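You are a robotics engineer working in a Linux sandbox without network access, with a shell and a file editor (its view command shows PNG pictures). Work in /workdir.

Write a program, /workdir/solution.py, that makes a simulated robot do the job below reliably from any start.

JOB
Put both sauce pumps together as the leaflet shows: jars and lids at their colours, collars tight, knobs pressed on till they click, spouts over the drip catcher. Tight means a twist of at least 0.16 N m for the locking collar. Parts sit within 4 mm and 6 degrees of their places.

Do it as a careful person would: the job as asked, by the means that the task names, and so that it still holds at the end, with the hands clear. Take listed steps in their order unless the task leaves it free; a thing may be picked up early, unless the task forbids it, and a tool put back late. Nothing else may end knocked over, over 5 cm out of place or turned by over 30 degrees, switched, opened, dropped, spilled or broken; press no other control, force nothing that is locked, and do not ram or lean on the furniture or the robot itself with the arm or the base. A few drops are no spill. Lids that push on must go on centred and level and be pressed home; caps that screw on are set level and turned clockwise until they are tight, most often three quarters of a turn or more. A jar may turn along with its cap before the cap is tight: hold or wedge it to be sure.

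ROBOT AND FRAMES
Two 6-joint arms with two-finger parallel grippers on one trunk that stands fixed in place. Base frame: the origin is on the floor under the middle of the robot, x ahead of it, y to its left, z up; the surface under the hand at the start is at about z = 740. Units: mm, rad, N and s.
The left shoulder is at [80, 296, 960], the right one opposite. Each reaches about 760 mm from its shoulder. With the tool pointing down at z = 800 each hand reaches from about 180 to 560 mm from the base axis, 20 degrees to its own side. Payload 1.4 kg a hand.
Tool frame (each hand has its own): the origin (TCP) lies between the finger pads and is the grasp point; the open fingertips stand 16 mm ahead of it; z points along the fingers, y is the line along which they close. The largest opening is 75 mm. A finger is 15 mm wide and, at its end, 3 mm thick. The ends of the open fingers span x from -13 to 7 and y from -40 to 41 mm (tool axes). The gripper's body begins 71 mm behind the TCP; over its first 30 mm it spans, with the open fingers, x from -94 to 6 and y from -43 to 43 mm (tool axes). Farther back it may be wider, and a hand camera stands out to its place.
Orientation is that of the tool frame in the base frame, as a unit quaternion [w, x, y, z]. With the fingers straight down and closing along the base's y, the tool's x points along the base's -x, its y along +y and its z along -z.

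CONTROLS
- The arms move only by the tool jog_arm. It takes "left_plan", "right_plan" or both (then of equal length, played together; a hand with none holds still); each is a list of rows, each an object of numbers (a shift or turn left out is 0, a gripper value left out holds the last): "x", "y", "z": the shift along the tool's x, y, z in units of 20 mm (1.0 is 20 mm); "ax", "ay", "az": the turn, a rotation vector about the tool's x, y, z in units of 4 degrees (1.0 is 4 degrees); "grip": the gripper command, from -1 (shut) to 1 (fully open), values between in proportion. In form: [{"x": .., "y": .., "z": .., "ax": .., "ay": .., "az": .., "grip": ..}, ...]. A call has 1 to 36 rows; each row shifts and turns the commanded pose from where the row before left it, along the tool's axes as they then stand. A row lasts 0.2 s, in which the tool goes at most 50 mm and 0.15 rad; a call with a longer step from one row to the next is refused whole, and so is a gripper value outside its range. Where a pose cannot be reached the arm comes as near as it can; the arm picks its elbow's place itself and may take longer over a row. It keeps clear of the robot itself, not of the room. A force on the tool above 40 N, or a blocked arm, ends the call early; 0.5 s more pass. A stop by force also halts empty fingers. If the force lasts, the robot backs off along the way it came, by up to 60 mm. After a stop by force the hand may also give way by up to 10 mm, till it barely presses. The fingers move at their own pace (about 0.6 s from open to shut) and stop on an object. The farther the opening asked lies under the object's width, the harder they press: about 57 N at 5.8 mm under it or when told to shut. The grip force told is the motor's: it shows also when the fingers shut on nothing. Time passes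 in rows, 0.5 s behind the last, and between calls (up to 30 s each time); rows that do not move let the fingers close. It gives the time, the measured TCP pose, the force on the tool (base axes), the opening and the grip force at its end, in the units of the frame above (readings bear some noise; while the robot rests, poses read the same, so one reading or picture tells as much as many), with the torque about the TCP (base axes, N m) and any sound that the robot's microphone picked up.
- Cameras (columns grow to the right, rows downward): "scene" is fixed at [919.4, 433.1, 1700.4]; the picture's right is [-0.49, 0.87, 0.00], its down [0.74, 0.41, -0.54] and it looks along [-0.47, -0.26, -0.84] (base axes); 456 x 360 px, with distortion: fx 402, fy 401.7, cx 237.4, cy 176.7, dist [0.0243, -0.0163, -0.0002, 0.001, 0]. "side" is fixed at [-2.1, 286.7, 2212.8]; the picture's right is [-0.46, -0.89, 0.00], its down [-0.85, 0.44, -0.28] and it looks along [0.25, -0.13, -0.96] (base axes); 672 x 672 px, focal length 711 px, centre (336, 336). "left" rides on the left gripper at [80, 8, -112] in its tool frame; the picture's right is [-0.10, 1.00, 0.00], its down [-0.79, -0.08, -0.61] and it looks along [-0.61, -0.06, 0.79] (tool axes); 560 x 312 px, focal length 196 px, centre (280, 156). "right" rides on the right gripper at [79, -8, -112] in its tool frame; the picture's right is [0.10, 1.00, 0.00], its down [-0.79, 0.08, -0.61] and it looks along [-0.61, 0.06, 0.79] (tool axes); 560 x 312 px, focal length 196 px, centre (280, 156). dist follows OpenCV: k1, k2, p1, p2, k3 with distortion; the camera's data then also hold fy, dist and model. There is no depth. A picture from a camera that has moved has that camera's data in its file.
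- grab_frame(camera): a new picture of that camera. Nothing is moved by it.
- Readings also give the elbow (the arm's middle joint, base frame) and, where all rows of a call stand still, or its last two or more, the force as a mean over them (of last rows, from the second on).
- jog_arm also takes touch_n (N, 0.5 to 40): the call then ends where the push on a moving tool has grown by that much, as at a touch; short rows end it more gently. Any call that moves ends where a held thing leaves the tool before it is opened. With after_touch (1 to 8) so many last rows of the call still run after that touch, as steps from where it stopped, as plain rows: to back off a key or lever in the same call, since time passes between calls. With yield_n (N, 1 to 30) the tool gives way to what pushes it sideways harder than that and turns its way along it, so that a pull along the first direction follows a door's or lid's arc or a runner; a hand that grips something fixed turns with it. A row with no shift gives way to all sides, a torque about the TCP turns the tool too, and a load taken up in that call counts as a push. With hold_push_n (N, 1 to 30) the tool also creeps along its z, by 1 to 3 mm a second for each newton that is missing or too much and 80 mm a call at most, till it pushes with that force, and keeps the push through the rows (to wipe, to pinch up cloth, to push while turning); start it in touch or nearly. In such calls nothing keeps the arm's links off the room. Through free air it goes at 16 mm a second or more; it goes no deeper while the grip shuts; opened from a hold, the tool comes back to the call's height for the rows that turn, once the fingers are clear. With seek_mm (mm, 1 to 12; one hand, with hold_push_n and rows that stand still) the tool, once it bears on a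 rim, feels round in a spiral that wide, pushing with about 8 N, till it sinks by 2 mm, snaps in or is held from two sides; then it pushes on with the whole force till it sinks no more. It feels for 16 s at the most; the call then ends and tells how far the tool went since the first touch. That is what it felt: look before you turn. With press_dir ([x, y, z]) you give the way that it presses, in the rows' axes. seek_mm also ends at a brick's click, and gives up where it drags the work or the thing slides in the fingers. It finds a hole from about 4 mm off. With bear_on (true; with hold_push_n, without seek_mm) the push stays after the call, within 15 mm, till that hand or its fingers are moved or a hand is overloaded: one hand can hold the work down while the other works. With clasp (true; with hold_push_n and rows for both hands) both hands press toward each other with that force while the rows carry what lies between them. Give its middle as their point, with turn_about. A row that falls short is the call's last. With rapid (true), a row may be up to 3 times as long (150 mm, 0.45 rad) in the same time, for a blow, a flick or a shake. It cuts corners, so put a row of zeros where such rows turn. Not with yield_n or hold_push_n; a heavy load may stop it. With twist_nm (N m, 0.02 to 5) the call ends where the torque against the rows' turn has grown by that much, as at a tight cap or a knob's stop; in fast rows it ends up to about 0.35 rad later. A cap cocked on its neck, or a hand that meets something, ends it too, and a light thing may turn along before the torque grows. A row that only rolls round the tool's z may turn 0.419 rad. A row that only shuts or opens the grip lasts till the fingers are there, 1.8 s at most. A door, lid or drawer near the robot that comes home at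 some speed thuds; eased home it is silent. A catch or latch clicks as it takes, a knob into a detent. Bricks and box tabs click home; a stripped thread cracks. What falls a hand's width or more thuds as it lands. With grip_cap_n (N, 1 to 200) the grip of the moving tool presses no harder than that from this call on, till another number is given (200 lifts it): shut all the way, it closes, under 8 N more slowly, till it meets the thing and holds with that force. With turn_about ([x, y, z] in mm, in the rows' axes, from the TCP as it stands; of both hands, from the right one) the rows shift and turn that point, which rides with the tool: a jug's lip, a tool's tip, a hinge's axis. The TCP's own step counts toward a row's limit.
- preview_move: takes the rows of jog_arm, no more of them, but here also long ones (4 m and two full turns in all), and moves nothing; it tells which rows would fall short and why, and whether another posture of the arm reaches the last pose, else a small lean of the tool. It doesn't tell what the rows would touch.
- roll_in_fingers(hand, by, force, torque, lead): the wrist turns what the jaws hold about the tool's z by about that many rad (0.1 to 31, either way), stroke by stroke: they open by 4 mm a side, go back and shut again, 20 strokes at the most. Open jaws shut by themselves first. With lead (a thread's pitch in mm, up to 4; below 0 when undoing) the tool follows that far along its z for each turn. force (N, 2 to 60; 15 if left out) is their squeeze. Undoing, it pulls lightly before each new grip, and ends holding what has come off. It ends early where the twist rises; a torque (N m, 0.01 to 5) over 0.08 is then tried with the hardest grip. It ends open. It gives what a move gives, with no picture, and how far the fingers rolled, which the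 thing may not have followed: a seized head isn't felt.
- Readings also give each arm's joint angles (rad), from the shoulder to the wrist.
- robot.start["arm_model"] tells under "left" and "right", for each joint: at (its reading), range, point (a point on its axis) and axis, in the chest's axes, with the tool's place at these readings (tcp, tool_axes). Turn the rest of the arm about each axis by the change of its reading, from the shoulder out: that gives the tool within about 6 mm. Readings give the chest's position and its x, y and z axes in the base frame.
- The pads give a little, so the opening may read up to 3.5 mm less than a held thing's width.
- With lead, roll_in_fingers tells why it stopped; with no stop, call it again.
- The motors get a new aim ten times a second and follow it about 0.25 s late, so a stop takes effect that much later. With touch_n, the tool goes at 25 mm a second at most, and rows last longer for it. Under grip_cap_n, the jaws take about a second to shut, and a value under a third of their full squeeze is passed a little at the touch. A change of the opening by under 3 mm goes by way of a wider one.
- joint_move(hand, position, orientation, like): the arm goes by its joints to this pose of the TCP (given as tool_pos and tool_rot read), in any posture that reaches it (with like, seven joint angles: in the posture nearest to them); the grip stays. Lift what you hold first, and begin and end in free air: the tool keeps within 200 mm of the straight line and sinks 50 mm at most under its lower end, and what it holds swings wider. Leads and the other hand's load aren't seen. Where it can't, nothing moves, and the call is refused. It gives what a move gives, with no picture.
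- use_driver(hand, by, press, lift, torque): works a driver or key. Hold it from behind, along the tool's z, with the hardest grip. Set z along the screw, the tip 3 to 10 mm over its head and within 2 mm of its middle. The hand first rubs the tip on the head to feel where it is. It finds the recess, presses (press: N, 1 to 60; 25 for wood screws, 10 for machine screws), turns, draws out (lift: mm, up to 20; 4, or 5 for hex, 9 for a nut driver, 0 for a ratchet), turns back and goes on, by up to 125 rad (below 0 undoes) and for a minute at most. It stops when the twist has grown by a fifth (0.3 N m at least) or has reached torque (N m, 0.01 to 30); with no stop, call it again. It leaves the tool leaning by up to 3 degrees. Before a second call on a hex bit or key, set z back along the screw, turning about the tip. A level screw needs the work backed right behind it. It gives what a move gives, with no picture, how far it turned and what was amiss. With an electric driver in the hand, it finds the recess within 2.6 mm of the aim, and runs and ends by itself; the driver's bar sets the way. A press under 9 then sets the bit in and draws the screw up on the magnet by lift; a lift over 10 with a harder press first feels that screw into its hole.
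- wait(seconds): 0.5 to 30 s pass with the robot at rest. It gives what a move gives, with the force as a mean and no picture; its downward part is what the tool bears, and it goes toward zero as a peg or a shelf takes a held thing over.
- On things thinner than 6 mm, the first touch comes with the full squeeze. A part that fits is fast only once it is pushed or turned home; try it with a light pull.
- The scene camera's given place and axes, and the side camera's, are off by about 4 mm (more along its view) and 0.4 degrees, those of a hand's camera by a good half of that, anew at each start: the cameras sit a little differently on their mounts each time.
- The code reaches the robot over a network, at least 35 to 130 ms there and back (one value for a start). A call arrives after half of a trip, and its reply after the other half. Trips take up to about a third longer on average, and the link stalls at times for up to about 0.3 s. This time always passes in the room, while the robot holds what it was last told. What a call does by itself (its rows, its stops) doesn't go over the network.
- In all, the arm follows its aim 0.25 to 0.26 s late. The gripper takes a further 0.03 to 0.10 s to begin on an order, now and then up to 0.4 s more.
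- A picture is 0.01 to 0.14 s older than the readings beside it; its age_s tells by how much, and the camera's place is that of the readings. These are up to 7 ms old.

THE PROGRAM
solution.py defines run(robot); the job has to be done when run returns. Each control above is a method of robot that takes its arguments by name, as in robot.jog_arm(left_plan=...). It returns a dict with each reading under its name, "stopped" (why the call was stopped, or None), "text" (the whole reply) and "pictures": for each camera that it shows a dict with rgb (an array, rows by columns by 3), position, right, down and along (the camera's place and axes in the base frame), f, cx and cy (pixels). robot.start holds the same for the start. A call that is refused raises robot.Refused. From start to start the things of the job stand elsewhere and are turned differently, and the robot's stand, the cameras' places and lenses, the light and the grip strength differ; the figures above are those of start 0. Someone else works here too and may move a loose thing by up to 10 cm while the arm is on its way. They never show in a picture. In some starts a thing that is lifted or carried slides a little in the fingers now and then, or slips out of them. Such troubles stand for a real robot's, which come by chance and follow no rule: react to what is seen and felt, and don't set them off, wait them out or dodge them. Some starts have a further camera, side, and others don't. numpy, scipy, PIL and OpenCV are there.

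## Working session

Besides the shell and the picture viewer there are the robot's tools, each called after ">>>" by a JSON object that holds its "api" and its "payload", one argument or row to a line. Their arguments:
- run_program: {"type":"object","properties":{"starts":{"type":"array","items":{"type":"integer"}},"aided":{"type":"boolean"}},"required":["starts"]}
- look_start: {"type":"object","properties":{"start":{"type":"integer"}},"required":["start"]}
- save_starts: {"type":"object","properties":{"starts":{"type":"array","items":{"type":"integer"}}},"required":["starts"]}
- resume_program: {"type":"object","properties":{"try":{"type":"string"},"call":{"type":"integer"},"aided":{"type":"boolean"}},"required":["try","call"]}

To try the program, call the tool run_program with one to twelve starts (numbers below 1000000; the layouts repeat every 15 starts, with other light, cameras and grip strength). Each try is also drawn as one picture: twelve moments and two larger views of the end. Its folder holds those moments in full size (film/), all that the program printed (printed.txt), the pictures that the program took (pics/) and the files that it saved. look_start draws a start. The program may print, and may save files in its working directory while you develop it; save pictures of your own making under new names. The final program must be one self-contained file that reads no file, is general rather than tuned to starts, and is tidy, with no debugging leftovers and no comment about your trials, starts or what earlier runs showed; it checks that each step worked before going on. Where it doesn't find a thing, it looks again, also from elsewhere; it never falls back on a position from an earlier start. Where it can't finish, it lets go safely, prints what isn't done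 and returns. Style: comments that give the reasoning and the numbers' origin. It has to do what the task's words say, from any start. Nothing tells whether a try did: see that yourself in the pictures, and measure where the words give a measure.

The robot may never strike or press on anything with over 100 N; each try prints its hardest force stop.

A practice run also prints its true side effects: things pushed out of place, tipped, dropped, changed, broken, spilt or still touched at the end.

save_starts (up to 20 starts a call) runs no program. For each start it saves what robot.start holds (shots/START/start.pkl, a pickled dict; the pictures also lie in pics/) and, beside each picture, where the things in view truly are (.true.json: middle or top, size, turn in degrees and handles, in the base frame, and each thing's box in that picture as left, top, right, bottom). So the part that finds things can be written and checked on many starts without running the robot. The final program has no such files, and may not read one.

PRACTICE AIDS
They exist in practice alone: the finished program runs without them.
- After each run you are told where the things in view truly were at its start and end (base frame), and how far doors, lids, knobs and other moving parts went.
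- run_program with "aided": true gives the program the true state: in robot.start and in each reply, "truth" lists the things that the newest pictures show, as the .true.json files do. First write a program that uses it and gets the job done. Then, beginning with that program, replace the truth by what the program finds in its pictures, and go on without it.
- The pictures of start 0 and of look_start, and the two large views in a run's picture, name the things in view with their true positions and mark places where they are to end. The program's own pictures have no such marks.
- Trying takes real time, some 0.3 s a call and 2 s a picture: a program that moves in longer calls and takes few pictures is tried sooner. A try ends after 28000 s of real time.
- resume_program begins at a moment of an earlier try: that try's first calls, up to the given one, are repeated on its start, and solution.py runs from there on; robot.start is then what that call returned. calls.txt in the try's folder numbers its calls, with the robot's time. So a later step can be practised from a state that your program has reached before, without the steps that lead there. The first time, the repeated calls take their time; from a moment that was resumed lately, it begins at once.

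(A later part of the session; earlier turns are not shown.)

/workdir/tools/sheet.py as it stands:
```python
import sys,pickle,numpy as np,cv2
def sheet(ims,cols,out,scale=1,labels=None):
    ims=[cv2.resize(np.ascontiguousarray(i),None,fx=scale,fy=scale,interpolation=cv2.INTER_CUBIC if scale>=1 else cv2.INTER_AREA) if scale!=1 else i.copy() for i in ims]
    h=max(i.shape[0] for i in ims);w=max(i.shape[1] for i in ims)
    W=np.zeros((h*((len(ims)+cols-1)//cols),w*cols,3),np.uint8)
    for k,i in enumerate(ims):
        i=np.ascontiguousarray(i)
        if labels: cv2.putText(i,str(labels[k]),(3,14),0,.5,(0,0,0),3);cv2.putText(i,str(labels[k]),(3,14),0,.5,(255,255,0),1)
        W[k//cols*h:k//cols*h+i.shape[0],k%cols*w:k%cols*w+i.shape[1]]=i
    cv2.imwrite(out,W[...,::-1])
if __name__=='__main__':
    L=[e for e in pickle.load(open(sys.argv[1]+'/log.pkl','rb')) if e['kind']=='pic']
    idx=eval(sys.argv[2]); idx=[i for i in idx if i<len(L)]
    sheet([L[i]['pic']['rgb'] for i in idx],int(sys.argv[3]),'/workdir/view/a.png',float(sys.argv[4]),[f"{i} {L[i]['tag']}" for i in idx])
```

```bash
cd /workdir; cat src/plan.py; cat src/dev.py build.py
```

```text
# ---------------------------------------------------------------- planning

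BACK = 55.0  # mm by which the hand stands back along its fingers before a grip and after letting go
PLATE = np.array([prism(-140, 0, 300, 900, 0, 845)])  # the robot's own foot plate, with the room that it keeps from it
HANDS_APART = 24.0  # mm that the robot keeps between its hands
TOUCH = 2.7  # mm of their room that the fingertips may give up to the ground: they may just touch it
LOOSE = 8.0  # mm by which the fingers open to let go
RELAY_COST = 1.5  # setting a part down on the way is rated like a tilt of 55 degrees


def placed(T, points):
    """Points with their room in a fourth column, carried by the pose T."""
    return np.column_stack([apply(T, points[:, :3]), points[:, 3]])


def link_points(hand, T):
    """Points along the forearm and the wrist, with their room."""
    joints = forward(hand, inverse(hand, T))[1]
    p = np.vstack([spread(joints[2], joints[3], 40), spread(joints[3], joints[4], 25)])
    return np.column_stack([p, np.full(len(p), 55.0)])


def apart(a, b):
    """The least room between two sets of points, beyond their own."""
    squares = (a[:, :3] ** 2).sum(1)[:, None] + (b[:, :3] ** 2).sum(1) - 2 * a[:, :3] @ b[:, :3].T
    return (np.sqrt(np.maximum(squares, 0)) - a[:, 3:] - b[:, 3]).min()


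def tilt_of(poses):
    """Degrees between the fingers and straight down."""
    return np.degrees(np.arccos(np.clip(-poses[..., 2, 2], -1, 1)))


class Place:
    """Poses in which a part may be taken or left, each with a cost, and how far the part goes straight up from them."""

    def __init__(self, poses, rise, costs=0.0, upright=False):
        self.poses, self.rise, self.upright = np.array(poses), rise, upright
        self.costs = np.zeros(len(poses)) + costs


class Leg:
    """One hand's share of a part's way: it takes the part with one of its kind's grips, and leaves it at the goal or
    there passes it to the hand of the onward leg. The turns are those that leave the part as it is."""

    def __init__(self, hand, thing, grips, number):
        self.hand, self.thing, self.number = hand, thing, number
        self.grip, self.width, self.opening = grips.tools[number], grips.widths[number], grips.openings[number]
        self.first_turn = self.last_turn = LEVEL
        self.rise, self.goal, self.final, self.onward, self.cost = 0.0, None, False, None, 0.0


class Stances:
    """The cost of every way for one hand to hold a part at a place, by pose, grip and turn of the part. Reach and
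    ground are rated for all at once; the room among the things is checked only for those that come into question."""

    def __init__(self, planner, hand, thing, place, taking, chosen=None):
        self.planner, self.hand, self.thing, self.place, self.taking = planner, hand, thing, place, taking
        grips, arm = planner.grips[thing.name], planner.world.arms[hand]
        self.grips = grips
        self.cost = np.full((len(place.poses), len(grips.tools), len(grips.turns)), np.inf, np.float32)
        chosen = np.arange(len(grips.tools)) if chosen is None else chosen
        relative = grips.turns @ grips.tools[chosen, None]
        for k, pose in enumerate(place.poses):
            tools = pose @ relative
            tilt = tilt_of(tools)
            lowest = (tools[..., 2, :3] @ HAND_CORNERS[:, :3].T - HAND_CORNERS[:, 3]).min(-1) + tools[..., 2, 3]
            ok = (tilt < (4 if place.upright else 70)) & (lowest > TABLE - TOUCH)
            ok[ok] = lowest[ok] > planner.world.ground(tools[ok][:, :2, 3]) - TOUCH
            if ok.any():
                ends = np.array([tools[ok]] * 3)
                ends[1, :, 2, 3] += place.rise
                ends[2, :, :3, 3] -= BACK * ends[2, :, :3, 2]
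                cost = np.full(ok.shape, np.inf)
                cost[ok] = arm.awkwardness(ends).max(0) + (tilt[ok] / 45) ** 2 + place.costs[k] + arm.dislike(ends[0])
                self.cost[k, chosen] = cost
        self.best = self.cost.min(2)
        self.checked = {}  # with the opening that has room

    def turn(self, k, grip):
        return self.grips.turns[self.cost[k, grip].argmin()]

    def crowding(self, clouds):
        """A cost for too little room."""
        free, ground = self.planner.room(np.vstack(clouds), [self.thing])
        return np.inf if min(free, ground + TOUCH) < 0 else (max(8 - free, 0) / 8) ** 2 + 0.2 * max(-ground, 0)

    def confirm(self, k, grip):
        """Whether the best turn for this pose and grip has been checked already; if not, that is done now."""
        index = k, grip, self.cost[k, grip].argmin()
        if index in self.checked:
            return True
        self.checked[index] = None
        T, width = self.place.poses[k] @ self.turn(k, grip) @ self.grips.tools[grip], self.grips.widths[grip]
        shut = hand_points(max(width - 2, 0))
        carrying = [placed(shifted(T, UP * up), shut) for up in np.linspace(0, self.place.rise, 2 + int(self.place.rise / 30))]
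        cost = self.crowding(carrying + [link_points(self.hand, T)])
        if np.isfinite(cost):
            # A part is taken with the fingers well open, or else as narrow as they are for letting go.
            choices = [(self.grips.openings[grip], 0.0), (width + LOOSE + 1, 0.7)] if self.taking else [(width + LOOSE, 0.0)]
            options = [(max(cost, self.crowding([placed(T @ lifted(-back), hand_points(opening)) for back in (0, 20, BACK)])) + extra,
                        opening) for opening, extra in choices]
            cost, self.checked[index] = min(options)
        self.cost[index] += cost
        self.best[k, grip] = self.cost[k, grip].min()
        return False

    def best_grips(self, most, among):
        """The cheapest grips that have room; the others are dropped."""
        found = []
        for _ in range(12 * most):
            cost = np.where(among, self.best + self.grips.costs, np.inf)
            cost[:, found] = np.inf
            k, grip = np.unravel_index(cost.argmin(), cost.shape)
            if len(found) == most or np.isinf(cost[k, grip]):
                break
            if self.confirm(k, grip):
                found.append(grip)
        self.cost[:, np.setdiff1d(np.arange(len(self.grips.costs)), found)] = np.inf
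        self.best = self.cost.min(2)
        return np.array(found, int)

    def begin(self, grip):
        leg = Leg(self.hand, self.thing, self.grips, grip)
        leg.first_turn, leg.rise, leg.opening = self.turn(0, grip), self.place.rise, self.checked[0, grip, self.cost[0, grip].argmin()]
        return leg

    def end(self, leg, k, cost, final):
        leg.goal, leg.last_turn, leg.cost, leg.final = self.place.poses[k], self.turn(k, leg.number), cost, final
        return leg


class Handover:
    """The cost, for each grip of one hand, of passing the part to the other hand in mid-air, which then puts it in
    place. It stands in for the first hand's Stances at the goal."""

    MEETINGS = np.array([frame((x, 0, 1010), rot_z(a) @ rot_x(b) @ rot_z(c)) for x in (310, 380)
                         for a in range(0, 360, 20) for b in range(0, 181, 15) for c in range(0, 360, 20)])

    def __init__(self, hand, taker):
        self.hand, self.taker, self.grips, self.ways = hand, taker, taker.grips, {}
        self.takes = taker.best_grips(5, True)
        self.costs = [RELAY_COST + taker.best[0, g] + self.grips.costs[g] + self.effort(taker.hand, g) for g in self.takes]
        self.best = np.full((1, len(self.grips.tools)), np.min(self.costs, initial=np.inf) + 2.0)

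    def effort(self, hand, grip):
        """For each meeting pose, what it costs the hand to be there, and to come or go along its fingers."""
        arm, tools = self.taker.planner.world.arms[hand], self.MEETINGS @ self.grips.tools[grip]
        return np.maximum(arm.awkwardness(tools), arm.awkwardness(tools @ lifted(-BACK))) + (tilt_of(tools) / 70) ** 2 + arm.dislike(tools)

    def swept(self, grip, opening):
        return np.vstack([placed(self.grips.tools[grip] @ lifted(-back), hand_points(opening)[::2]) for back in (0, BACK)])

    def confirm(self, k, grip):
        if grip in self.ways:
            return True
        grips, taker = self.grips, self.taker
        self.ways[grip], self.best[0, grip] = None, np.inf
        giving, effort = self.swept(grip, grips.widths[grip] + LOOSE), None
        for take, costs in zip(self.takes, self.costs):
            taking = self.swept(take, grips.openings[take])
            room = apart(giving, taking) - HANDS_APART
            if room < 0:
                continue
            effort = self.effort(self.hand, grip) if effort is None else effort
            total = costs + effort + (max(10 - room, 0) / 8) ** 2
            for m in np.argsort(total)[:6]:
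                if total[m] < self.best[0, grip]:
                    M = self.MEETINGS[m]
                    one, other = [np.vstack([placed(M, points), link_points(hand, M @ grips.tools[g])])
                                  for points, hand, g in ((giving, self.hand, grip), (taking, taker.hand, take))]
                    if apart(one, other) > HANDS_APART and taker.planner.room(np.vstack([one, other]), [taker.thing])[0] > 25:
                        self.ways[grip], self.best[0, grip] = (M, take), total[m]
        return False

    def best_grips(self, most, among):
        return np.flatnonzero(among)

    def end(self, leg, k, cost, final):
        leg.goal, take = self.ways[leg.number]
        leg.cost, leg.onward = cost, self.taker.end(Leg(self.taker.hand, leg.thing, self.grips, take), 0, cost, final)
        return leg


class Planner:
    """Chooses hands, grips and ways."""

    def __init__(self, world):
        self.world, self.grips = world, all_grips()
        self.kept_free = []  # poses of the stand on its way, where nothing may be set down

    def room(self, points, but=()):
        """The least room that the points have, beyond their own, from the things and from the ground."""
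        p, own = points[:, :3], points[:, 3]
        low, high = (p - own[:, None]).min(0), (p + own[:, None]).max(0)
        free = min(30.0, (prism_distance(PLATE, p) - own).min() + 4) if low[0] < 200 else 30.0
        for mat in self.world.named('small mat'):
            free = min(free, (prism_distance(SURROUNDINGS, apply(inv(mat.T), p)) - own).min())
        for thing in self.world.things:
            shape, middle = thing.shape, apply(thing.T, thing.shape.middle)
            if thing in but or thing.holder or np.maximum(low - middle, middle - high).max() > shape.radius + free:
                continue
            q = apply(inv(thing.T), p)
            near = np.maximum(shape.low - q, q - shape.high).max(1) - own < free
            if near.any():
                distance = prism_distance(shape.solid[1:], q[near]) if thing.kind.tint == 'green' else shape.distance(q[near])
                free = min(free, (distance - own[near]).min())
        return free, (p[:, 2] - own - self.world.ground(p[:, :2])).min()

    @staticmethod
    def raised(arm, T, height):
        """The tool pose taken up to that height, and drawn in or put out as far as the arm then needs; None if neither helps."""
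        if height <= T[2, 3]:
            return T
        T = shifted(T, UP * (height - T[2, 3]))
        inward = unit((arm_base(arm.hand) - T[:3, 3]) * [1, 1, 0])
        poses = np.array([shifted(T, inward * back) for back in sorted(range(-150, 300, 10), key=abs)])
        return next(iter(poses[arm.joint_room(poses) > 0.025]), None)

    def route(self, arm, goal, opening):
        """True tool poses, one to a row, along the lowest way to the goal that keeps 20 mm of room. Close to its
        ends it need have no more room than they have."""
        points, other = hand_points(max(opening, arm.width))[::2], self.world.other(arm)
        if arm.held:
            cloud = arm.held.kind.cloud[::3]
            points = np.vstack([points, placed(arm.held.T, np.column_stack([cloud, np.ones(len(cloud))]))])
        standing = np.vstack([placed(other.pose(), hand_points(other.width)[::2]), link_points(other.hand, other.pose())])

        def room(T):
            moving = np.vstack([placed(T, points), link_points(arm.hand, T)])
            return min(*self.room(moving), 30 if other.parked else apart(moving, standing) - HANDS_APART)

        start, options = arm.pose(), []
        ends = [(T, room(T)) for T in (start, goal)]
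        heights = [0] + list(min(start[2, 3], goal[2, 3]) + np.arange(25, 330, 30))
        for height in heights:
            stops = [start] + [self.raised(arm, T, height) for T in (start, goal)] + [goal]
            if any(T is None for T in stops):
                continue
            path = [T for A, B in zip(stops, stops[1:]) for T in swing(arm.hand, A, B)]
            worst = 0.0
            for T in (between(A, B, part) for A, B in zip([start] + path, path) for part in (0.5, 1)):
                needed = min([20] + [there - 2 + 0.15 * length(gap(end, T)) for end, there in ends])
                worst = min(worst, room(T) - needed)
                if worst < -20:
                    break
            if worst == 0:
                return path
            options.append((worst, len(options), path))
        if not options or max(options)[0] < -12:
            raise Trouble(f'the {arm.hand} arm finds no way')
        return max(options)[2]

    def spots(self, thing, rests):
        """Free level places between and on the mats, where the part can be set down in one of the rests."""
        world, kind = self.world, thing.kind
        small, large = [mat.T for mat in world.mats()]
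        cells = np.mgrid[180:620:30.0, small[1, 3] - 120:large[1, 3] + 121:30.0].reshape(2, -1).T
        cells = cells[np.abs(cells[:, 0] - (small[0, 3] + large[0, 3]) / 2) < 150]
        cells = np.vstack([cells, apply(thing.pose(), thing.shape.middle)[:2]])
        poses, costs = [], []
        for rest, period in rests:
            rest = shifted(rest, -apply(rest, thing.shape.middle) * [1, 1, 0])
            # Its footprint, as a few points that have room enough to cover it.
            foot = apply(rest, kind.cloud)
            half = np.abs(foot[:, :2]).max(0)
            along = np.eye(3)[half.argmax()] * (half.max() - 0.7 * half.min())
            for xy in cells:
                z = world.ground(xy[None])[0]
                for yaw in range(0, 360 if period else 1, 30):
                    middles = [(*xy, z + 12)] + np.linspace(-1, 1, 3)[:, None] * (rot_z(yaw) @ along)
                    rim = (middles[:, None, :2] + (half.min() + 8) * np.array([(1, 1), (1, -1), (-1, 1), (-1, -1)])).reshape(-1, 2)
                    if np.ptp(world.ground(rim)) or not world.on_table(rim, 21).all() or any(
                            STAND.distance(apply(inv(T), middles * [1, 1, 0] + [0, 0, TABLE + 3])).min() < half.min() + 45 for T in self.kept_free):
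                        continue
                    free = self.room(np.column_stack([middles, np.full(3, half.min() + 6)]), [thing])[0]
                    if free > 8:
                        poses.append(frame((*xy, z), rot_z(yaw)) @ rest)
                        costs.append((30 - free) / 50 + foot[:, 2].min() / 7)
                    elif free < -half.max():
                        break
        return Place(poses, 20.0, costs)

    def leg(self, thing, start, goal):
        """The first leg of the cheapest way to bring the part from start to goal: at once, by way of a free spot or,
        where it has to be turned over, from hand to hand. None if there is none."""
        first, last = [[Stances(self, hand, thing, place, place is start) for hand in SIDE] for place in (start, goal)]
        best = self.cheapest(first, last, True)
        if (best.cost > RELAY_COST + 0.5 if best else thing.name != 'spout'):
            best = self.relay(thing, first, last, best.cost if best else np.inf) or best
        if not best and thing.shape.radius > 40:
            last = [Handover(hand, taker) for hand, taker in zip(SIDE, last[::-1])]
            best = self.cheapest(first, last, True) or self.relay(thing, first, last, np.inf)
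        # Failing that, a part that has fallen over is turned as near to upright as one grip allows.
        rests = sorted(thing.kind.set_down + thing.kind.falls, key=lambda rest: -rest[0][2, 2])
        for rest, period in rests:
            if rest[2, 2] > start.poses[0][2, 2] + 0.5:
                best = best or self.aside(thing, start, [(lifted(up) @ rest, period) for up in (0, 7)])
        return best

    def aside(self, thing, start, rests):
        """A leg that brings the part to any free spot."""
        spots, first = self.spots(thing, rests), [Stances(self, hand, thing, start, True) for hand in SIDE]
        return self.cheapest(first, [Stances(self, a.hand, thing, spots, False, a.best_grips(60, True)) for a in first], False)

    def put_back(self, leg):
        """Gives the leg of a part in the hand a free spot for its goal, upright if its grip allows."""
        thing, kind = leg.thing, leg.thing.kind
        for rests in (kind.set_down, kind.topples + kind.falls):
            last = Stances(self, leg.hand, thing, self.spots(thing, rests), False, [leg.number])
            for _ in range(300 if np.isfinite(last.best).any() else 0):
                k = last.best[:, leg.number].argmin()
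                if np.isfinite(last.best[k, leg.number]) and last.confirm(k, leg.number):
                    return last.end(leg, k, 0, False)
        return None

    def relay(self, thing, first, last, limit):
        spots, grips = self.spots(thing, thing.kind.set_down), self.grips[thing.name]
        middle = [Stances(self, a.hand, thing, spots, True, np.union1d(a.best_grips(40, grips.grounded), b.best_grips(40, grips.grounded)))
                  for a, b in zip(first, last)]
        for _ in range(1500 if len(spots.poses) else 0):
            # By hand, spot and grip: getting there, and getting on from there.
            there, on = [np.array([m.best + (end.best[0] + grips.costs) for m, end in zip(middle, ends)]) for ends in (first, last)]
            total = there.min((0, 2)) + on.min((0, 2)) + RELAY_COST
            k = total.argmin()
            if total[k] >= limit:
                break
            (a, grip), (b, next_grip) = [np.unravel_index(c[:, k].argmin(), c[:, k].shape) for c in (there, on)]
            if last[b].confirm(0, next_grip) and all([first[a].confirm(0, grip), middle[a].confirm(k, grip), middle[b].confirm(k, next_grip)]):
                return middle[a].end(first[a].begin(grip), k, total[k], False)
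        return None

    @staticmethod
    def cheapest(first, last, final):
        for _ in range(800):
            total = np.array([a.best + b.best + a.grips.costs for a, b in zip(first, last)])
            if not np.isfinite(total).any():
                break
            h, k, grip = np.unravel_index(total.argmin(), total.shape)
            if first[h].confirm(0, grip) and last[h].confirm(k, grip):
                return last[h].end(first[h].begin(grip), k, total[h, k, grip], final)
        return None


# ---------------------------------------------------------------- development only
import os, sys, pickle, time, glob, json, traceback, io
np.set_printoptions(precision=1, suppress=True, linewidth=200)
cv2.setNumThreads(1)
CONF = json.load(open('/workdir/dev.json'))
LOG = open('log.txt', 'w', buffering=1)
START = int(os.getcwd().split('start')[-1].split('_')[0]) if 'start' in os.getcwd() else -1
T0 = time.time()
class Proxy:
    def __init__(s, robot, n=0): s.r, s.n, s.start, s.Refused, s.t, s.truth = robot, n, robot.start, robot.Refused, robot.start.get('time_s', 0), None
    def fresh(s, a, b):
        new = 'hardest' not in a or s.__dict__.get(a) != b
        s.__dict__[a] = b
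        return new
    def __getattr__(s, name):
        f = getattr(s.r, name)
        def call(**k):
            if s.n > CONF.get('calls', 1300) or time.time() - T0 > 60 * CONF.get('minutes', 30): os._exit(0) if s.n > 2500 else None; s.n += 1; raise Stop
            r = f(**k); s.n += 1; s.t = r.get('time_s', s.t)
            if r.get('truth'): s.truth = r['truth']
            extra = {a: b for a, b in r.items() if not a.startswith(('left_', 'right_', 'chest')) and a not in ('text', 'pictures', 'truth', 'time_s') and b and name != 'grab_frame' and 'allow a turn' not in a and a not in ('stops so far', 'head pan, tilt') and PX.fresh(a, b)}
            if extra: note('   <<', name, str({a: b for a, b in extra.items() if not a.startswith('stopped in')}).replace('; the commanded pose is now the measured one', ''))
            return r
        return call
def fmt(v):
    if isinstance(v, np.floating): v = float(v)
    if isinstance(v, np.ndarray) and v.shape == (6,): return f'{v[:3]}{np.degrees(v[3:])}'
    return f'{v:.2f}' if isinstance(v, float) else str(v)
def note(*a): print(f'{PX.n:4d} {PX.t:4.0f}', *map(fmt, a), file=LOG)
def trace(*a):
    if CONF.get('trace', 1): note('      ~', *a)
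class Save(pickle.Pickler):
    def persistent_id(s, o):
        if isinstance(o, type) and globals().get(o.__name__) is o: return ('class', o.__name__)
        if isinstance(o, Kind): return ('kind', o.name)
        if isinstance(o, Shape): return ('shape', next(k.name for k in KINDS.values() if k.shape is o))
        if isinstance(o, Proxy): return ('robot', 0)
        if isinstance(o, dict) and 'red jar' in o and isinstance(o['red jar'], Grips): return ('grips', 0)
        if isinstance(o, dict) and 'text' in o: return ('reply', 0)
class Load(pickle.Unpickler):
    def persistent_load(s, p):
        k, n = p
        return globals()[n] if k == 'class' else KINDS[n] if k == 'kind' else KINDS[n].shape if k == 'shape' else PX if k == 'robot' else all_grips() if k == 'grips' else {}
class Stop(BaseException): pass
def mark(job):
    Save(open(f'state_{PX.n}.pkl', 'wb')).dump(job)
    placed_ = [t.name for t in job.world.things if t.parent]
    note('MARK', len(placed_), 'cpu', round(time.process_time()))
    if job.sited and len(placed_) >= CONF.get('stop', 99): raise Stop
def _get(s): return {k: v for k, v in s.__dict__.items() if k not in ('gx', 'gy', 'fields', 'tints')}
def _set(s, d):
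    Picture.__init__(s, dict(rgb=d['rgb'], f=d['f'], cx=0, cy=0, position=[0, 0, 0], right=[1, 0, 0], down=[0, 1, 0], along=[0, 0, 1])); s.__dict__.update(d)
Picture.__getstate__, Picture.__setstate__ = _get, _set
_find_all = Finder.find_all
def find_all(self):
    if LAGS: Save(open(f'survey_{PX.n}.pkl', 'wb')).dump((self.world, PX.truth))
    t = time.process_time(); _find_all(self)
    note('FOUND in', round(time.process_time() - t), 'missing', [k.name for k in KINDS.values() if self.missing(k)], 'loose', ' '.join(f"{t.name}{tuple(apply(t.T, t.shape.middle)[:2].round().astype(int).tolist())}t{180 - tilt_of(t.T):.0f}".replace(' ', '') for t in self.world.things if not t.parent and t.name not in FIXED))
Finder.find_all = find_all
_study = World.study
def study(self, picture, things=None):
    fits = _study(self, picture, things)
    if len(self.pictures) == 1:
        note('   fit', ' '.join(f"{t.name}:{f.score:.2f}/{f.count:.0f}" + (f"/s{f.surprise:.1f}" if f.count else '') + ('' if f.good else '!') for t, f in fits.items()))
        os.makedirs('looks', exist_ok=True)
        uv = [(np.vstack([e.uv for e, _ in f.seen]).astype(np.float16), f.found.astype(np.float16)) for f in fits.values() if f.count]
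        pickle.dump(dict(rgb=picture.rgb, uv=uv, T=picture.T, hand=picture.arm.hand, width=picture.arm.width, mount=picture.arm.mount.T, truth=PX.truth,
                         things=[(t.name, self.in_camera(picture, t), bool(t.holder), t in fits) for t in self.things]), open(f'looks/{PX.n}.pkl', 'wb'))
    return fits
World.study = study
_follow = Arm.follow
LAGS = open('lags.txt', 'w', buffering=1) if 'start' in os.getcwd() else None
def follow(self, path, *a, **k):
    q0, l0 = self.q.copy(), self.lag.copy()
    Q = [self.joints_for(T) for T in path[-3:]]
    r = _follow(self, path, *a, **k)
    print(json.dumps(dict(n=PX.n, hand=self.hand, held=bool(self.held), rows=len(path), q0=q0.tolist(), l0=l0.tolist(), goal=[q.tolist() for q in Q], q=self.q.tolist(), lag=self.lag.tolist())), file=LAGS)
    return r
Arm.follow = follow
def run(robot):
    global PX
    resume = CONF.get('resume') if robot.start.get('time_s', 0) > 0 else None
    PX = Proxy(robot, resume[1] if resume else 0)
    try:
        if resume:
            job = Load(open(f'/workdir/runs/{resume[0]}/state_{resume[1]}.pkl', 'rb')).load()
            for arm in job.world.arms.values(): arm.__dict__.setdefault('failures', [])
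            job.world.__dict__.setdefault('misses', []); job.world.__dict__.setdefault('red_side', -1)
        else: job = Job(PX)
        if CONF.get('script'): exec(open(CONF['script']).read(), globals(), dict(job=job))
        else: job.do()
    except Stop: pass
    except Exception as e:
        note(traceback.format_exc()[-1500:]); print(repr(e))
    import resource
    note('END cpu', round(time.process_time()), 'MB', resource.getrusage(resource.RUSAGE_SELF).ru_maxrss // 1024)
#!/usr/bin/env python3
"""build.py final | build.py key=value ... (dev build; values are json)"""
import sys,json,re
src=''.join(open(f'/workdir/src/{f}.py').read() for f in open('/workdir/src/ORDER').read().split())
if sys.argv[1:]==['final']:
    src=''.join(l for l in src.splitlines(True) if not re.match(r'\s*(note|mark|trace)\(',l))
else:
    src="import os\nos.environ['OMP_NUM_THREADS']=os.environ['OPENBLAS_NUM_THREADS']='1'\n"+src+open('/workdir/src/dev.py').read()
    json.dump({k:json.loads(v) for k,v in (a.split('=',1) for a in sys.argv[1:])},open('/workdir/dev.json','w'))
compile(src,'solution.py','exec'); open('/workdir/solution.py','w').write(src); print(len(src.splitlines()),'lines')
```

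```bash
cd /workdir; cat tools/lk.py tools/t1.py tools/looks.py tools/sub.py tools/fnd.py tools/l.sh; nproc; free -g | head -2
```

```text
"""helpers to refit saved looks"""
from state import *
def look(run,n):
    D=pickle.load(open(f'/workdir/runs/{run}/looks/{n}.pkl','rb'))
    if 'rgb' not in D: return None,None
    P=Picture(dict(rgb=D['rgb'],f=196,cx=280,cy=156,position=[0,0,0],right=[1,0,0],down=[0,1,0],along=[0,0,1])); P.T=D['T']; P.covered=hand_mask(P,D['mount'],D['width'])
    return P,D
def lines(run): return [l.split() for l in open(f'/workdir/runs/{run}/log.txt') if l.strip() and l.split()[0].isdigit()]
def runs(p): return sorted(os.path.basename(d) for d in glob.glob(f'/workdir/runs/{p}'))
from lk import *
ims=[]
for run in runs('02[45]_*'):
    part=None
    for l in lines(run):
        if l[2]=='LEG': part=l[3]
        if l[2]=='SITS' and part=='catcher':
            P,D=look(run,int(l[0]))
            if P is None: continue
            S=[T for k,T,h,_ in D['things'] if k=='stand'][0]; T0=S@frame((0,TRAY_Y,TRAY_FLOOR))
            f=Fit([(P,np.eye(4),[(STAND,S)])],CATCHER,T0,variances([2.5,2.5,3],1.5))
            tr={t['name']:t for t in D['truth'] or []}; t=''
            if 'drip catcher' in tr and 'pump stand' in tr:
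                a,b=tr['drip catcher'],tr['pump stand']; t=rot_z(-b['yaw'])@np.subtract(a['centre'],b['centre'])+[0,61,10],a['tilt']
            print(run,l[0],round(f.score,2),fmt(gap(T0,f.T)),'true',t)
            if len(ims)<6 and run[:3]=='025':
                c=P.project(apply(T0,[(0,0,9)]))[0]; im=cv2.resize(cv2.getRectSubPix(P.rgb,(200,150),tuple(c)),None,fx=3,fy=3,interpolation=cv2.INTER_CUBIC); ims.append((255*(im/255.)**.7).astype(np.uint8))
cv2.imwrite('/workdir/view/a.png',np.vstack([np.hstack(ims[:3]),np.hstack(ims[3:6])])[...,::-1])
"""looks.py run "[calls]" cols scale [x0,y0,x1,y1] [raw]"""
import sys,glob,pickle,cv2,numpy as np
sys.path.insert(0,'/workdir/tools')
from sheet import sheet
run=glob.glob(f'/workdir/runs/{sys.argv[1]}*')[0]; s=float(sys.argv[4]); box=eval(sys.argv[5]) if len(sys.argv)>5 else (0,0,560,312); ims=[]; lab=[]
for n in eval(sys.argv[2]):
    try: D=pickle.load(open(f'{run}/looks/{n}.pkl','rb'))
    except FileNotFoundError: continue
    if 'rgb' not in D:
        G=[int(l.split()[0]) for l in open(f'{run}/calls.txt') if 'grab' in l]; D['rgb']=cv2.imread(sorted(glob.glob(f'{run}/pics/*.png'))[4+G.index(n)])[...,::-1]
    im=D['rgb'][box[1]:box[3],box[0]:box[2]]; im=(255*(im/255.)**.75).astype(np.uint8)
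    im=cv2.resize(np.ascontiguousarray(im),None,fx=s,fy=s,interpolation=cv2.INTER_CUBIC)
    try:
        if len(sys.argv)<7:
          for uv,fo in pickle.load(open(f'{run}/looks/{n}.pkl','rb'))['uv']:
            for (u,v),w in zip(uv.astype(float),fo): cv2.circle(im,(int((u-box[0]+.5)*s*4-2),int((v-box[1]+.5)*s*4-2)),2 if s<3 else 3,(0,0,255) if w>.3 else (255,0,255),-1,cv2.LINE_AA,2)
    except FileNotFoundError: pass
    ims.append(im); lab.append(n)
sheet(ims,int(sys.argv[3]),'/workdir/view/a.png',1,lab)
def sub(f,a,b,n=1):
    p=f'/workdir/src/{f}.py'; s=open(p).read(); assert s.count(a)>=1,(f,a); assert n==0 or s.count(a)==1,('many',f,a); open(p,'w').write(s.replace(a,b))
"""fnd.py run call kind x y z : rerun the finder on a saved survey, trace one kind, and crop all pictures round a point"""
from state import *
run,n,kind=sys.argv[1:4]; at=np.array([float(v) for v in sys.argv[4:7]])
W,truth=Load(open(glob.glob(f'/workdir/runs/{run}*/survey_{n}.pkl')[0],'rb')).load()
CONF['trace']=0; _f=Finder.find
def find(s,k):
    CONF['trace']=k.name==kind
    if k.name==kind and len(at):
        ims=[]
        for p in s.pictures:
            c=apply(inv(p.T),at[None])
            if p.shows(c)[0]:
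                u,v=p.project(c)[0]; r=max(int(3*k.shape.radius*p.f/c[0,2]),14)
                get=lambda im: cv2.resize(cv2.getRectSubPix(im,(2*r,2*r),(u,v)),(200,200),interpolation=cv2.INTER_CUBIC)
                t=(255*p.tint(k.tint)).astype(np.uint8); b=(255*p.tint('bright')).astype(np.uint8)
                im=np.vstack([get(p.rgb),get(np.dstack([t,b,np.uint8(s.explained[p])*200]))]); cv2.putText(im,f'{p.arm.hand[0]} {np.linalg.norm(c):.0f}',(3,15),0,.5,(255,0,0),2); ims.append((np.linalg.norm(c),im))
        ims=[im for _,im in sorted(ims,key=lambda a:a[0])[:8]]
        cv2.imwrite('/workdir/view/a.png',np.hstack(ims)[...,::-1])
        print('direct'); s.best_near(k,k.rests,at[:2],8); print('search')
    _f(s,k); CONF['trace']=0
Finder.find=find
Finder(W).find_all()
#!/bin/bash
# l.sh run from to [pattern to drop]
awk -v a=$2 -v b=$3 '$1>=a && $1<=b' /workdir/runs/$1*/log.txt | grep -vE "${4:-~}" | sed 's/  */ /g; s/small mat/smat/; s/lid mat/lmat/' | cut -c1-${W:-170}
2
               total        used        free      shared  buff/cache   available
Mem:               3           0           3           0           0           3
```

```bash
cd /workdir; for r in 025_start4 025_start9 025_start13 025_start10; do echo == $r; grep -n -m3 -A22 'LEG catcher' runs/$r/log.txt | cut -c1-170 | head -30; done
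```

```text
== 025_start4
13:  54   93 LEG catcher [372.6 403.8 747.9] left True False 0.70 2.00
14-  57  101    fit lid mat:0.57/131/s2.2 catcher:0.57/400/s1.8
15-  57  101 change [ 1.   1.2 -0.2][-0.   0.   0.4]
16-  58  103 at [-0.9 -0.   0.4]
17-  59  103    fit lid mat:0.60/117/s0.7 catcher:0.59/342/s2.5
18-  59  103 seen [-0.7 -0.1 -0.6]
19-  59  103 settled [-0.7 -0.1 -0.6]
20-  60  104 width 1.90 2.00 58.90
21-  62  106    fit lid mat:0.60/94/s1.3 catcher:0.64/267/s1.2
22-  62  106 in hand [-0.2 -0.2  2.1][0.3 0.2 0.4]
23-  64  110    fit lid mat:0.63/179/s1.2 stand:0.68/466/s2.0 catcher:0.60/265/s0.9
24-  66  111    fit lid mat:0.67/151/s1.1 stand:0.67/464/s1.1 catcher:0.59/267/s0.5
25-  66  111 over [0.1 0.4 3.2]
26-  67  113 sank -3 [0.5 0.8 4.1] [ 0.6 -0.7  3.6]
27-  68  114 sank -4 [0.5 0.8 4.9] [-1.7 -0.5  4.2]
28-  71  117    fit lid mat:0.48/212/s0.7 stand:0.69/467/s0.6 catcher:0.50/360/s2.4
29-  71  117 SITS 0.50 360.18 [ 1.4 -2.3  5.9][ 1.4 -0.2  0.1]
30-  73  119    fit lid mat:0.58/199/s0.5 stand:0.67/458/s1.2 catcher:0.52/409/s1.3
31-  73  119 SITS 0.52 408.89 [2.1 1.4 7.5][ 0.5 -1.1  0. ]
32-  73  119 TROUBLE the catcher does not sit right
33-  73  119 MARK 0 cpu 29
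34:  73  119 LEG catcher [404.  138.3 754.8] left True False 1.10 2.00
35-  76  122    fit lid mat:0.46/137/s2.1 catcher:0.62/313/s3.3
36-  76  122 change [ 3.9  4.2 -7.9][ 0.2 -1.3 -0.1]
37-  76  122 TROUBLE the catcher lies otherwise than planned for
38-  76  122 MARK 0 cpu 30
39:  76  122 LEG catcher [400.3 141.9 761.9] left True False 1.10 2.00
40-  79  124    fit lid mat:0.75/213/s2.6 catcher:0.47/380/s1.2
41-  79  124 change [-2.8  0.8 -1.4][1.  1.7 0.4]
42-  80  126 at [-3.2 -0.3 -1.6]
== 025_start9
44:  52   90 LEG catcher [317.5 414.8 748.1] left True False 0.70 2.00
45-  53   92    << joint_move {'head pan, tilt': [0.089, 1.031]}
46-  54   96    << jog_arm {'head pan, tilt': [0.089, 1.031]}
47-  55   96    fit lid mat:0.53/162/s2.9 catcher:0.56/375/s1.1
48-  55   96 change [-0.3  0.1 -0.2][ 0.   0.  -0.1]
49-  56   98    << jog_arm {'head pan, tilt': [0.089, 1.031]}
50-  56   98 at [-3.6 -1.5 -2.1]
51-  57   98    fit lid mat:0.59/38/s0.1 catcher:0.50/317/s2.4
52-  57   98 seen [-2.9 -2.  -2.4]
53-  58   99    << jog_arm {'head pan, tilt': [0.089, 1.031]}
54-  59  100    << jog_arm {'head pan, tilt': [0.089, 1.031]}
55-  59  100 settled [ 0.6 -0.1  0.1]
56-  60  101    << jog_arm {'head pan, tilt': [0.089, 1.031]}
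57-  60  101 width 2.10 2.00 59.50
58-  61  103    << jog_arm {'head pan, tilt': [0.089, 1.031]}
59-  62  103    fit lid mat:0.55/31/s0.3 catcher:0.72/278/s3.1
60-  62  103 in hand [-0.1  0.1  2.2][-2.4  0.  -0.2]
61-  63  107    << jog_arm {'head pan, tilt': [0.089, 1.031]}
62-  64  107    fit small mat:0.54/93/s0.8 stand:0.66/468/s1.4 catcher:0.81/275/s1.4
63-  65  108    << jog_arm {'head pan, tilt': [0.089, 1.031]}
64-  66  108    fit lid mat:0.00/0! stand:0.67/441/s1.5 catcher:0.76/276/s0.6
65-  66  108 over [-1.2  0.9  4.8]
66-  67  110    << jog_arm {'head pan, tilt': [0.089, 1.031]}
--
81:  74  119 LEG catcher [309.5  78.6 750.8] right True False 0.70 2.00
82-  75  122    << jog_arm {'head pan, tilt': [0.089, 1.031]}
83-  76  123    << joint_move {'head pan, tilt': [0.089, 1.031]}
84-  77  127    << jog_arm {'head pan, tilt': [0.089, 1.031]}
85-  78  127    fit small mat:0.00/0! catcher:0.43/350/s2.9
86-  78  127 change [ 0.9 -0.7 -6.7][-6.8  1.3  0.4]
== 025_start13
26:  40   58 LEG catcher [188.  489.5 744.1] left True False 2.60 2.00
27-  41   87    << jog_arm {'head pan, tilt': [0.257, 1.11]}
28-  42   88    << joint_move {'head pan, tilt': [0.257, 1.11]}
29-  43   90    << jog_arm {'head pan, tilt': [0.257, 1.11]}
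30-  44   90    fit lid mat:0.32/156/s1.9! catcher:0.64/454/s2.3
31-  44   90 change [-4.  -0.2 -0. ][-0.  -0.  -0.2]
32-  45   92    << jog_arm {'head pan, tilt': [0.257, 1.11]}
33-  45   92 at [ 0.  -0.6  0.3]
34-  46   92    fit lid mat:0.24/105/s2.8! catcher:0.60/435/s1.6
35-  46   92 seen [ 0.2 -0.7 -0.7]
36-  46   92 settled [ 0.2 -0.7 -0.7]
37-  47   93    << jog_arm {'head pan, tilt': [0.257, 1.11]}
38-  47   93 width 1.90 2.00 51.10
39-  48   94    << jog_arm {'head pan, tilt': [0.257, 1.11]}
40-  49   94    fit lid mat:0.14/94/s1.2! catcher:0.62/397/s0.8
41-  49   94 in hand [-0.3  0.2  0.5][-0.2  0.7 -0. ]
42-  50  101    << jog_arm {'head pan, tilt': [0.257, 1.11]}
43-  51  101    fit small mat:0.61/202/s2.6 stand:0.31/272/s4.9! catcher:0.43/398/s1.9
44-  51  101 TROUBLE the stand was lost from sight
45-  51  101 MARK 0 cpu 37
46-  52  107    << jog_arm {'head pan, tilt': [0.257, 1.11]}
47-  53  109    << jog_arm {'stopped': 'stopped in row 7 (left hand): the force on the tool passed its limit at 45 N (the readings are from after the stop)', 'head pan, t
48-  53  109 TROUBLE the left arm was stopped: stopped in row 7 (left hand): the force on the tool passed its limit at 45 N (the readings are from after the stop); the co
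--
120: 146  250 LEG catcher [236.4  50.  738.9] left True False 1.10 2.00
121- 147  259    << jog_arm {'head pan, tilt': [0.257, 1.11]}
122- 148  260    << joint_move {'head pan, tilt': [0.257, 1.11]}
123- 149  263    << jog_arm {'head pan, tilt': [0.257, 1.11]}
124- 150  263    fit small mat:0.65/141/s1.7 catcher:0.47/257/s2.8
125- 150  263 change [-4.1  4.7  1. ][ 0.4 -0.7  0.2]
== 025_start10
27:  75  119 LEG catcher [300.7 395.2 746.7] left True False 0.90 2.00
28-  78  126    fit lid mat:0.17/59/s0.7! catcher:0.57/364/s1.6
29-  78  126 change [ 1.4  2.8 -1.3][0.9 0.2 0.6]
30-  79  127 at [-4.5 -2.2 -1.6]
31-  80  127    fit lid mat:0.00/0! catcher:0.54/337/s2.1
32-  80  127 seen [-4.9 -1.3 -3. ]
33-  84  132 settled [-1.8  0.2 -0.8]
34-  85  133 width 2.00 2.00 51.70
35-  87  134    fit lid mat:0.34/10/s1.1! catcher:0.57/288/s2.3
36-  87  134 in hand [-0.   0.   2.7][-1.1 -1.3  0.1]
37-  89  138    fit lid mat:0.00/0! stand:0.57/474/s0.9 catcher:0.70/288/s2.2
38-  91  140    fit lid mat:0.00/0! stand:0.61/457/s0.8 catcher:0.74/286/s1.0
39-  91  140 over [-1.   0.5  4. ]
40-  92  142 sank -3 [-0.5  0.4  4.8] [0.3 1.3 4.2]
41-  93  143 sank -4 [-0.5  0.3  5.7] [-0.5  0.9  5.8]
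42-  96  146    fit lid mat:0.00/0! stand:0.65/476/s1.1 catcher:0.59/408/s3.4
43-  96  146 SITS 0.59 407.73 [-0.8 -2.6  7.8][-2.2  1.7  0.1]
44-  98  148    fit lid mat:0.51/119/s0.7 stand:0.57/450/s0.8 catcher:0.68/391/s0.9
45-  98  148 SITS 0.68 390.70 [-0.1 -2.7  5.2][-4.9  0.5 -0.2]
46-  98  148 TROUBLE the catcher does not sit right
47-  98  148 MARK 0 cpu 27
48:  98  148 LEG catcher [299.2  86.6 752.3] right True False 0.80 2.00
49- 102  156    fit lid mat:0.44/102/s1.1 catcher:0.56/404/s0.9
50- 102  156 change [-0.4 -1.9 -1.6][-2.7 -0.   0.4]
51- 103  158 at [-0.9 -2.2  0.5]
52- 104  158    fit lid mat:0.33/23/s0.7! catcher:0.43/349/s3.4
53- 104  158 seen [-0.  -2.4  2.5]
54- 105  159 settled [ 0.5 -0.9  0.5]
55- 106  160 width 1.90 2.00 52.50
56- 108  161    fit lid mat:0.37/61/s1.5! catcher:0.54/298/s2.3
```

```bash
cd /workdir; python3 tools/looks.py 025_start4 "[57,62,71,73]" 2 1.7 "100,0,560,312" raw && cp view/a.png view/b.png; python3 tools/looks.py 025_start4 "[57,62,71,73]" 2 1.7 "100,0,560,312"
```

```text
(no output)
```

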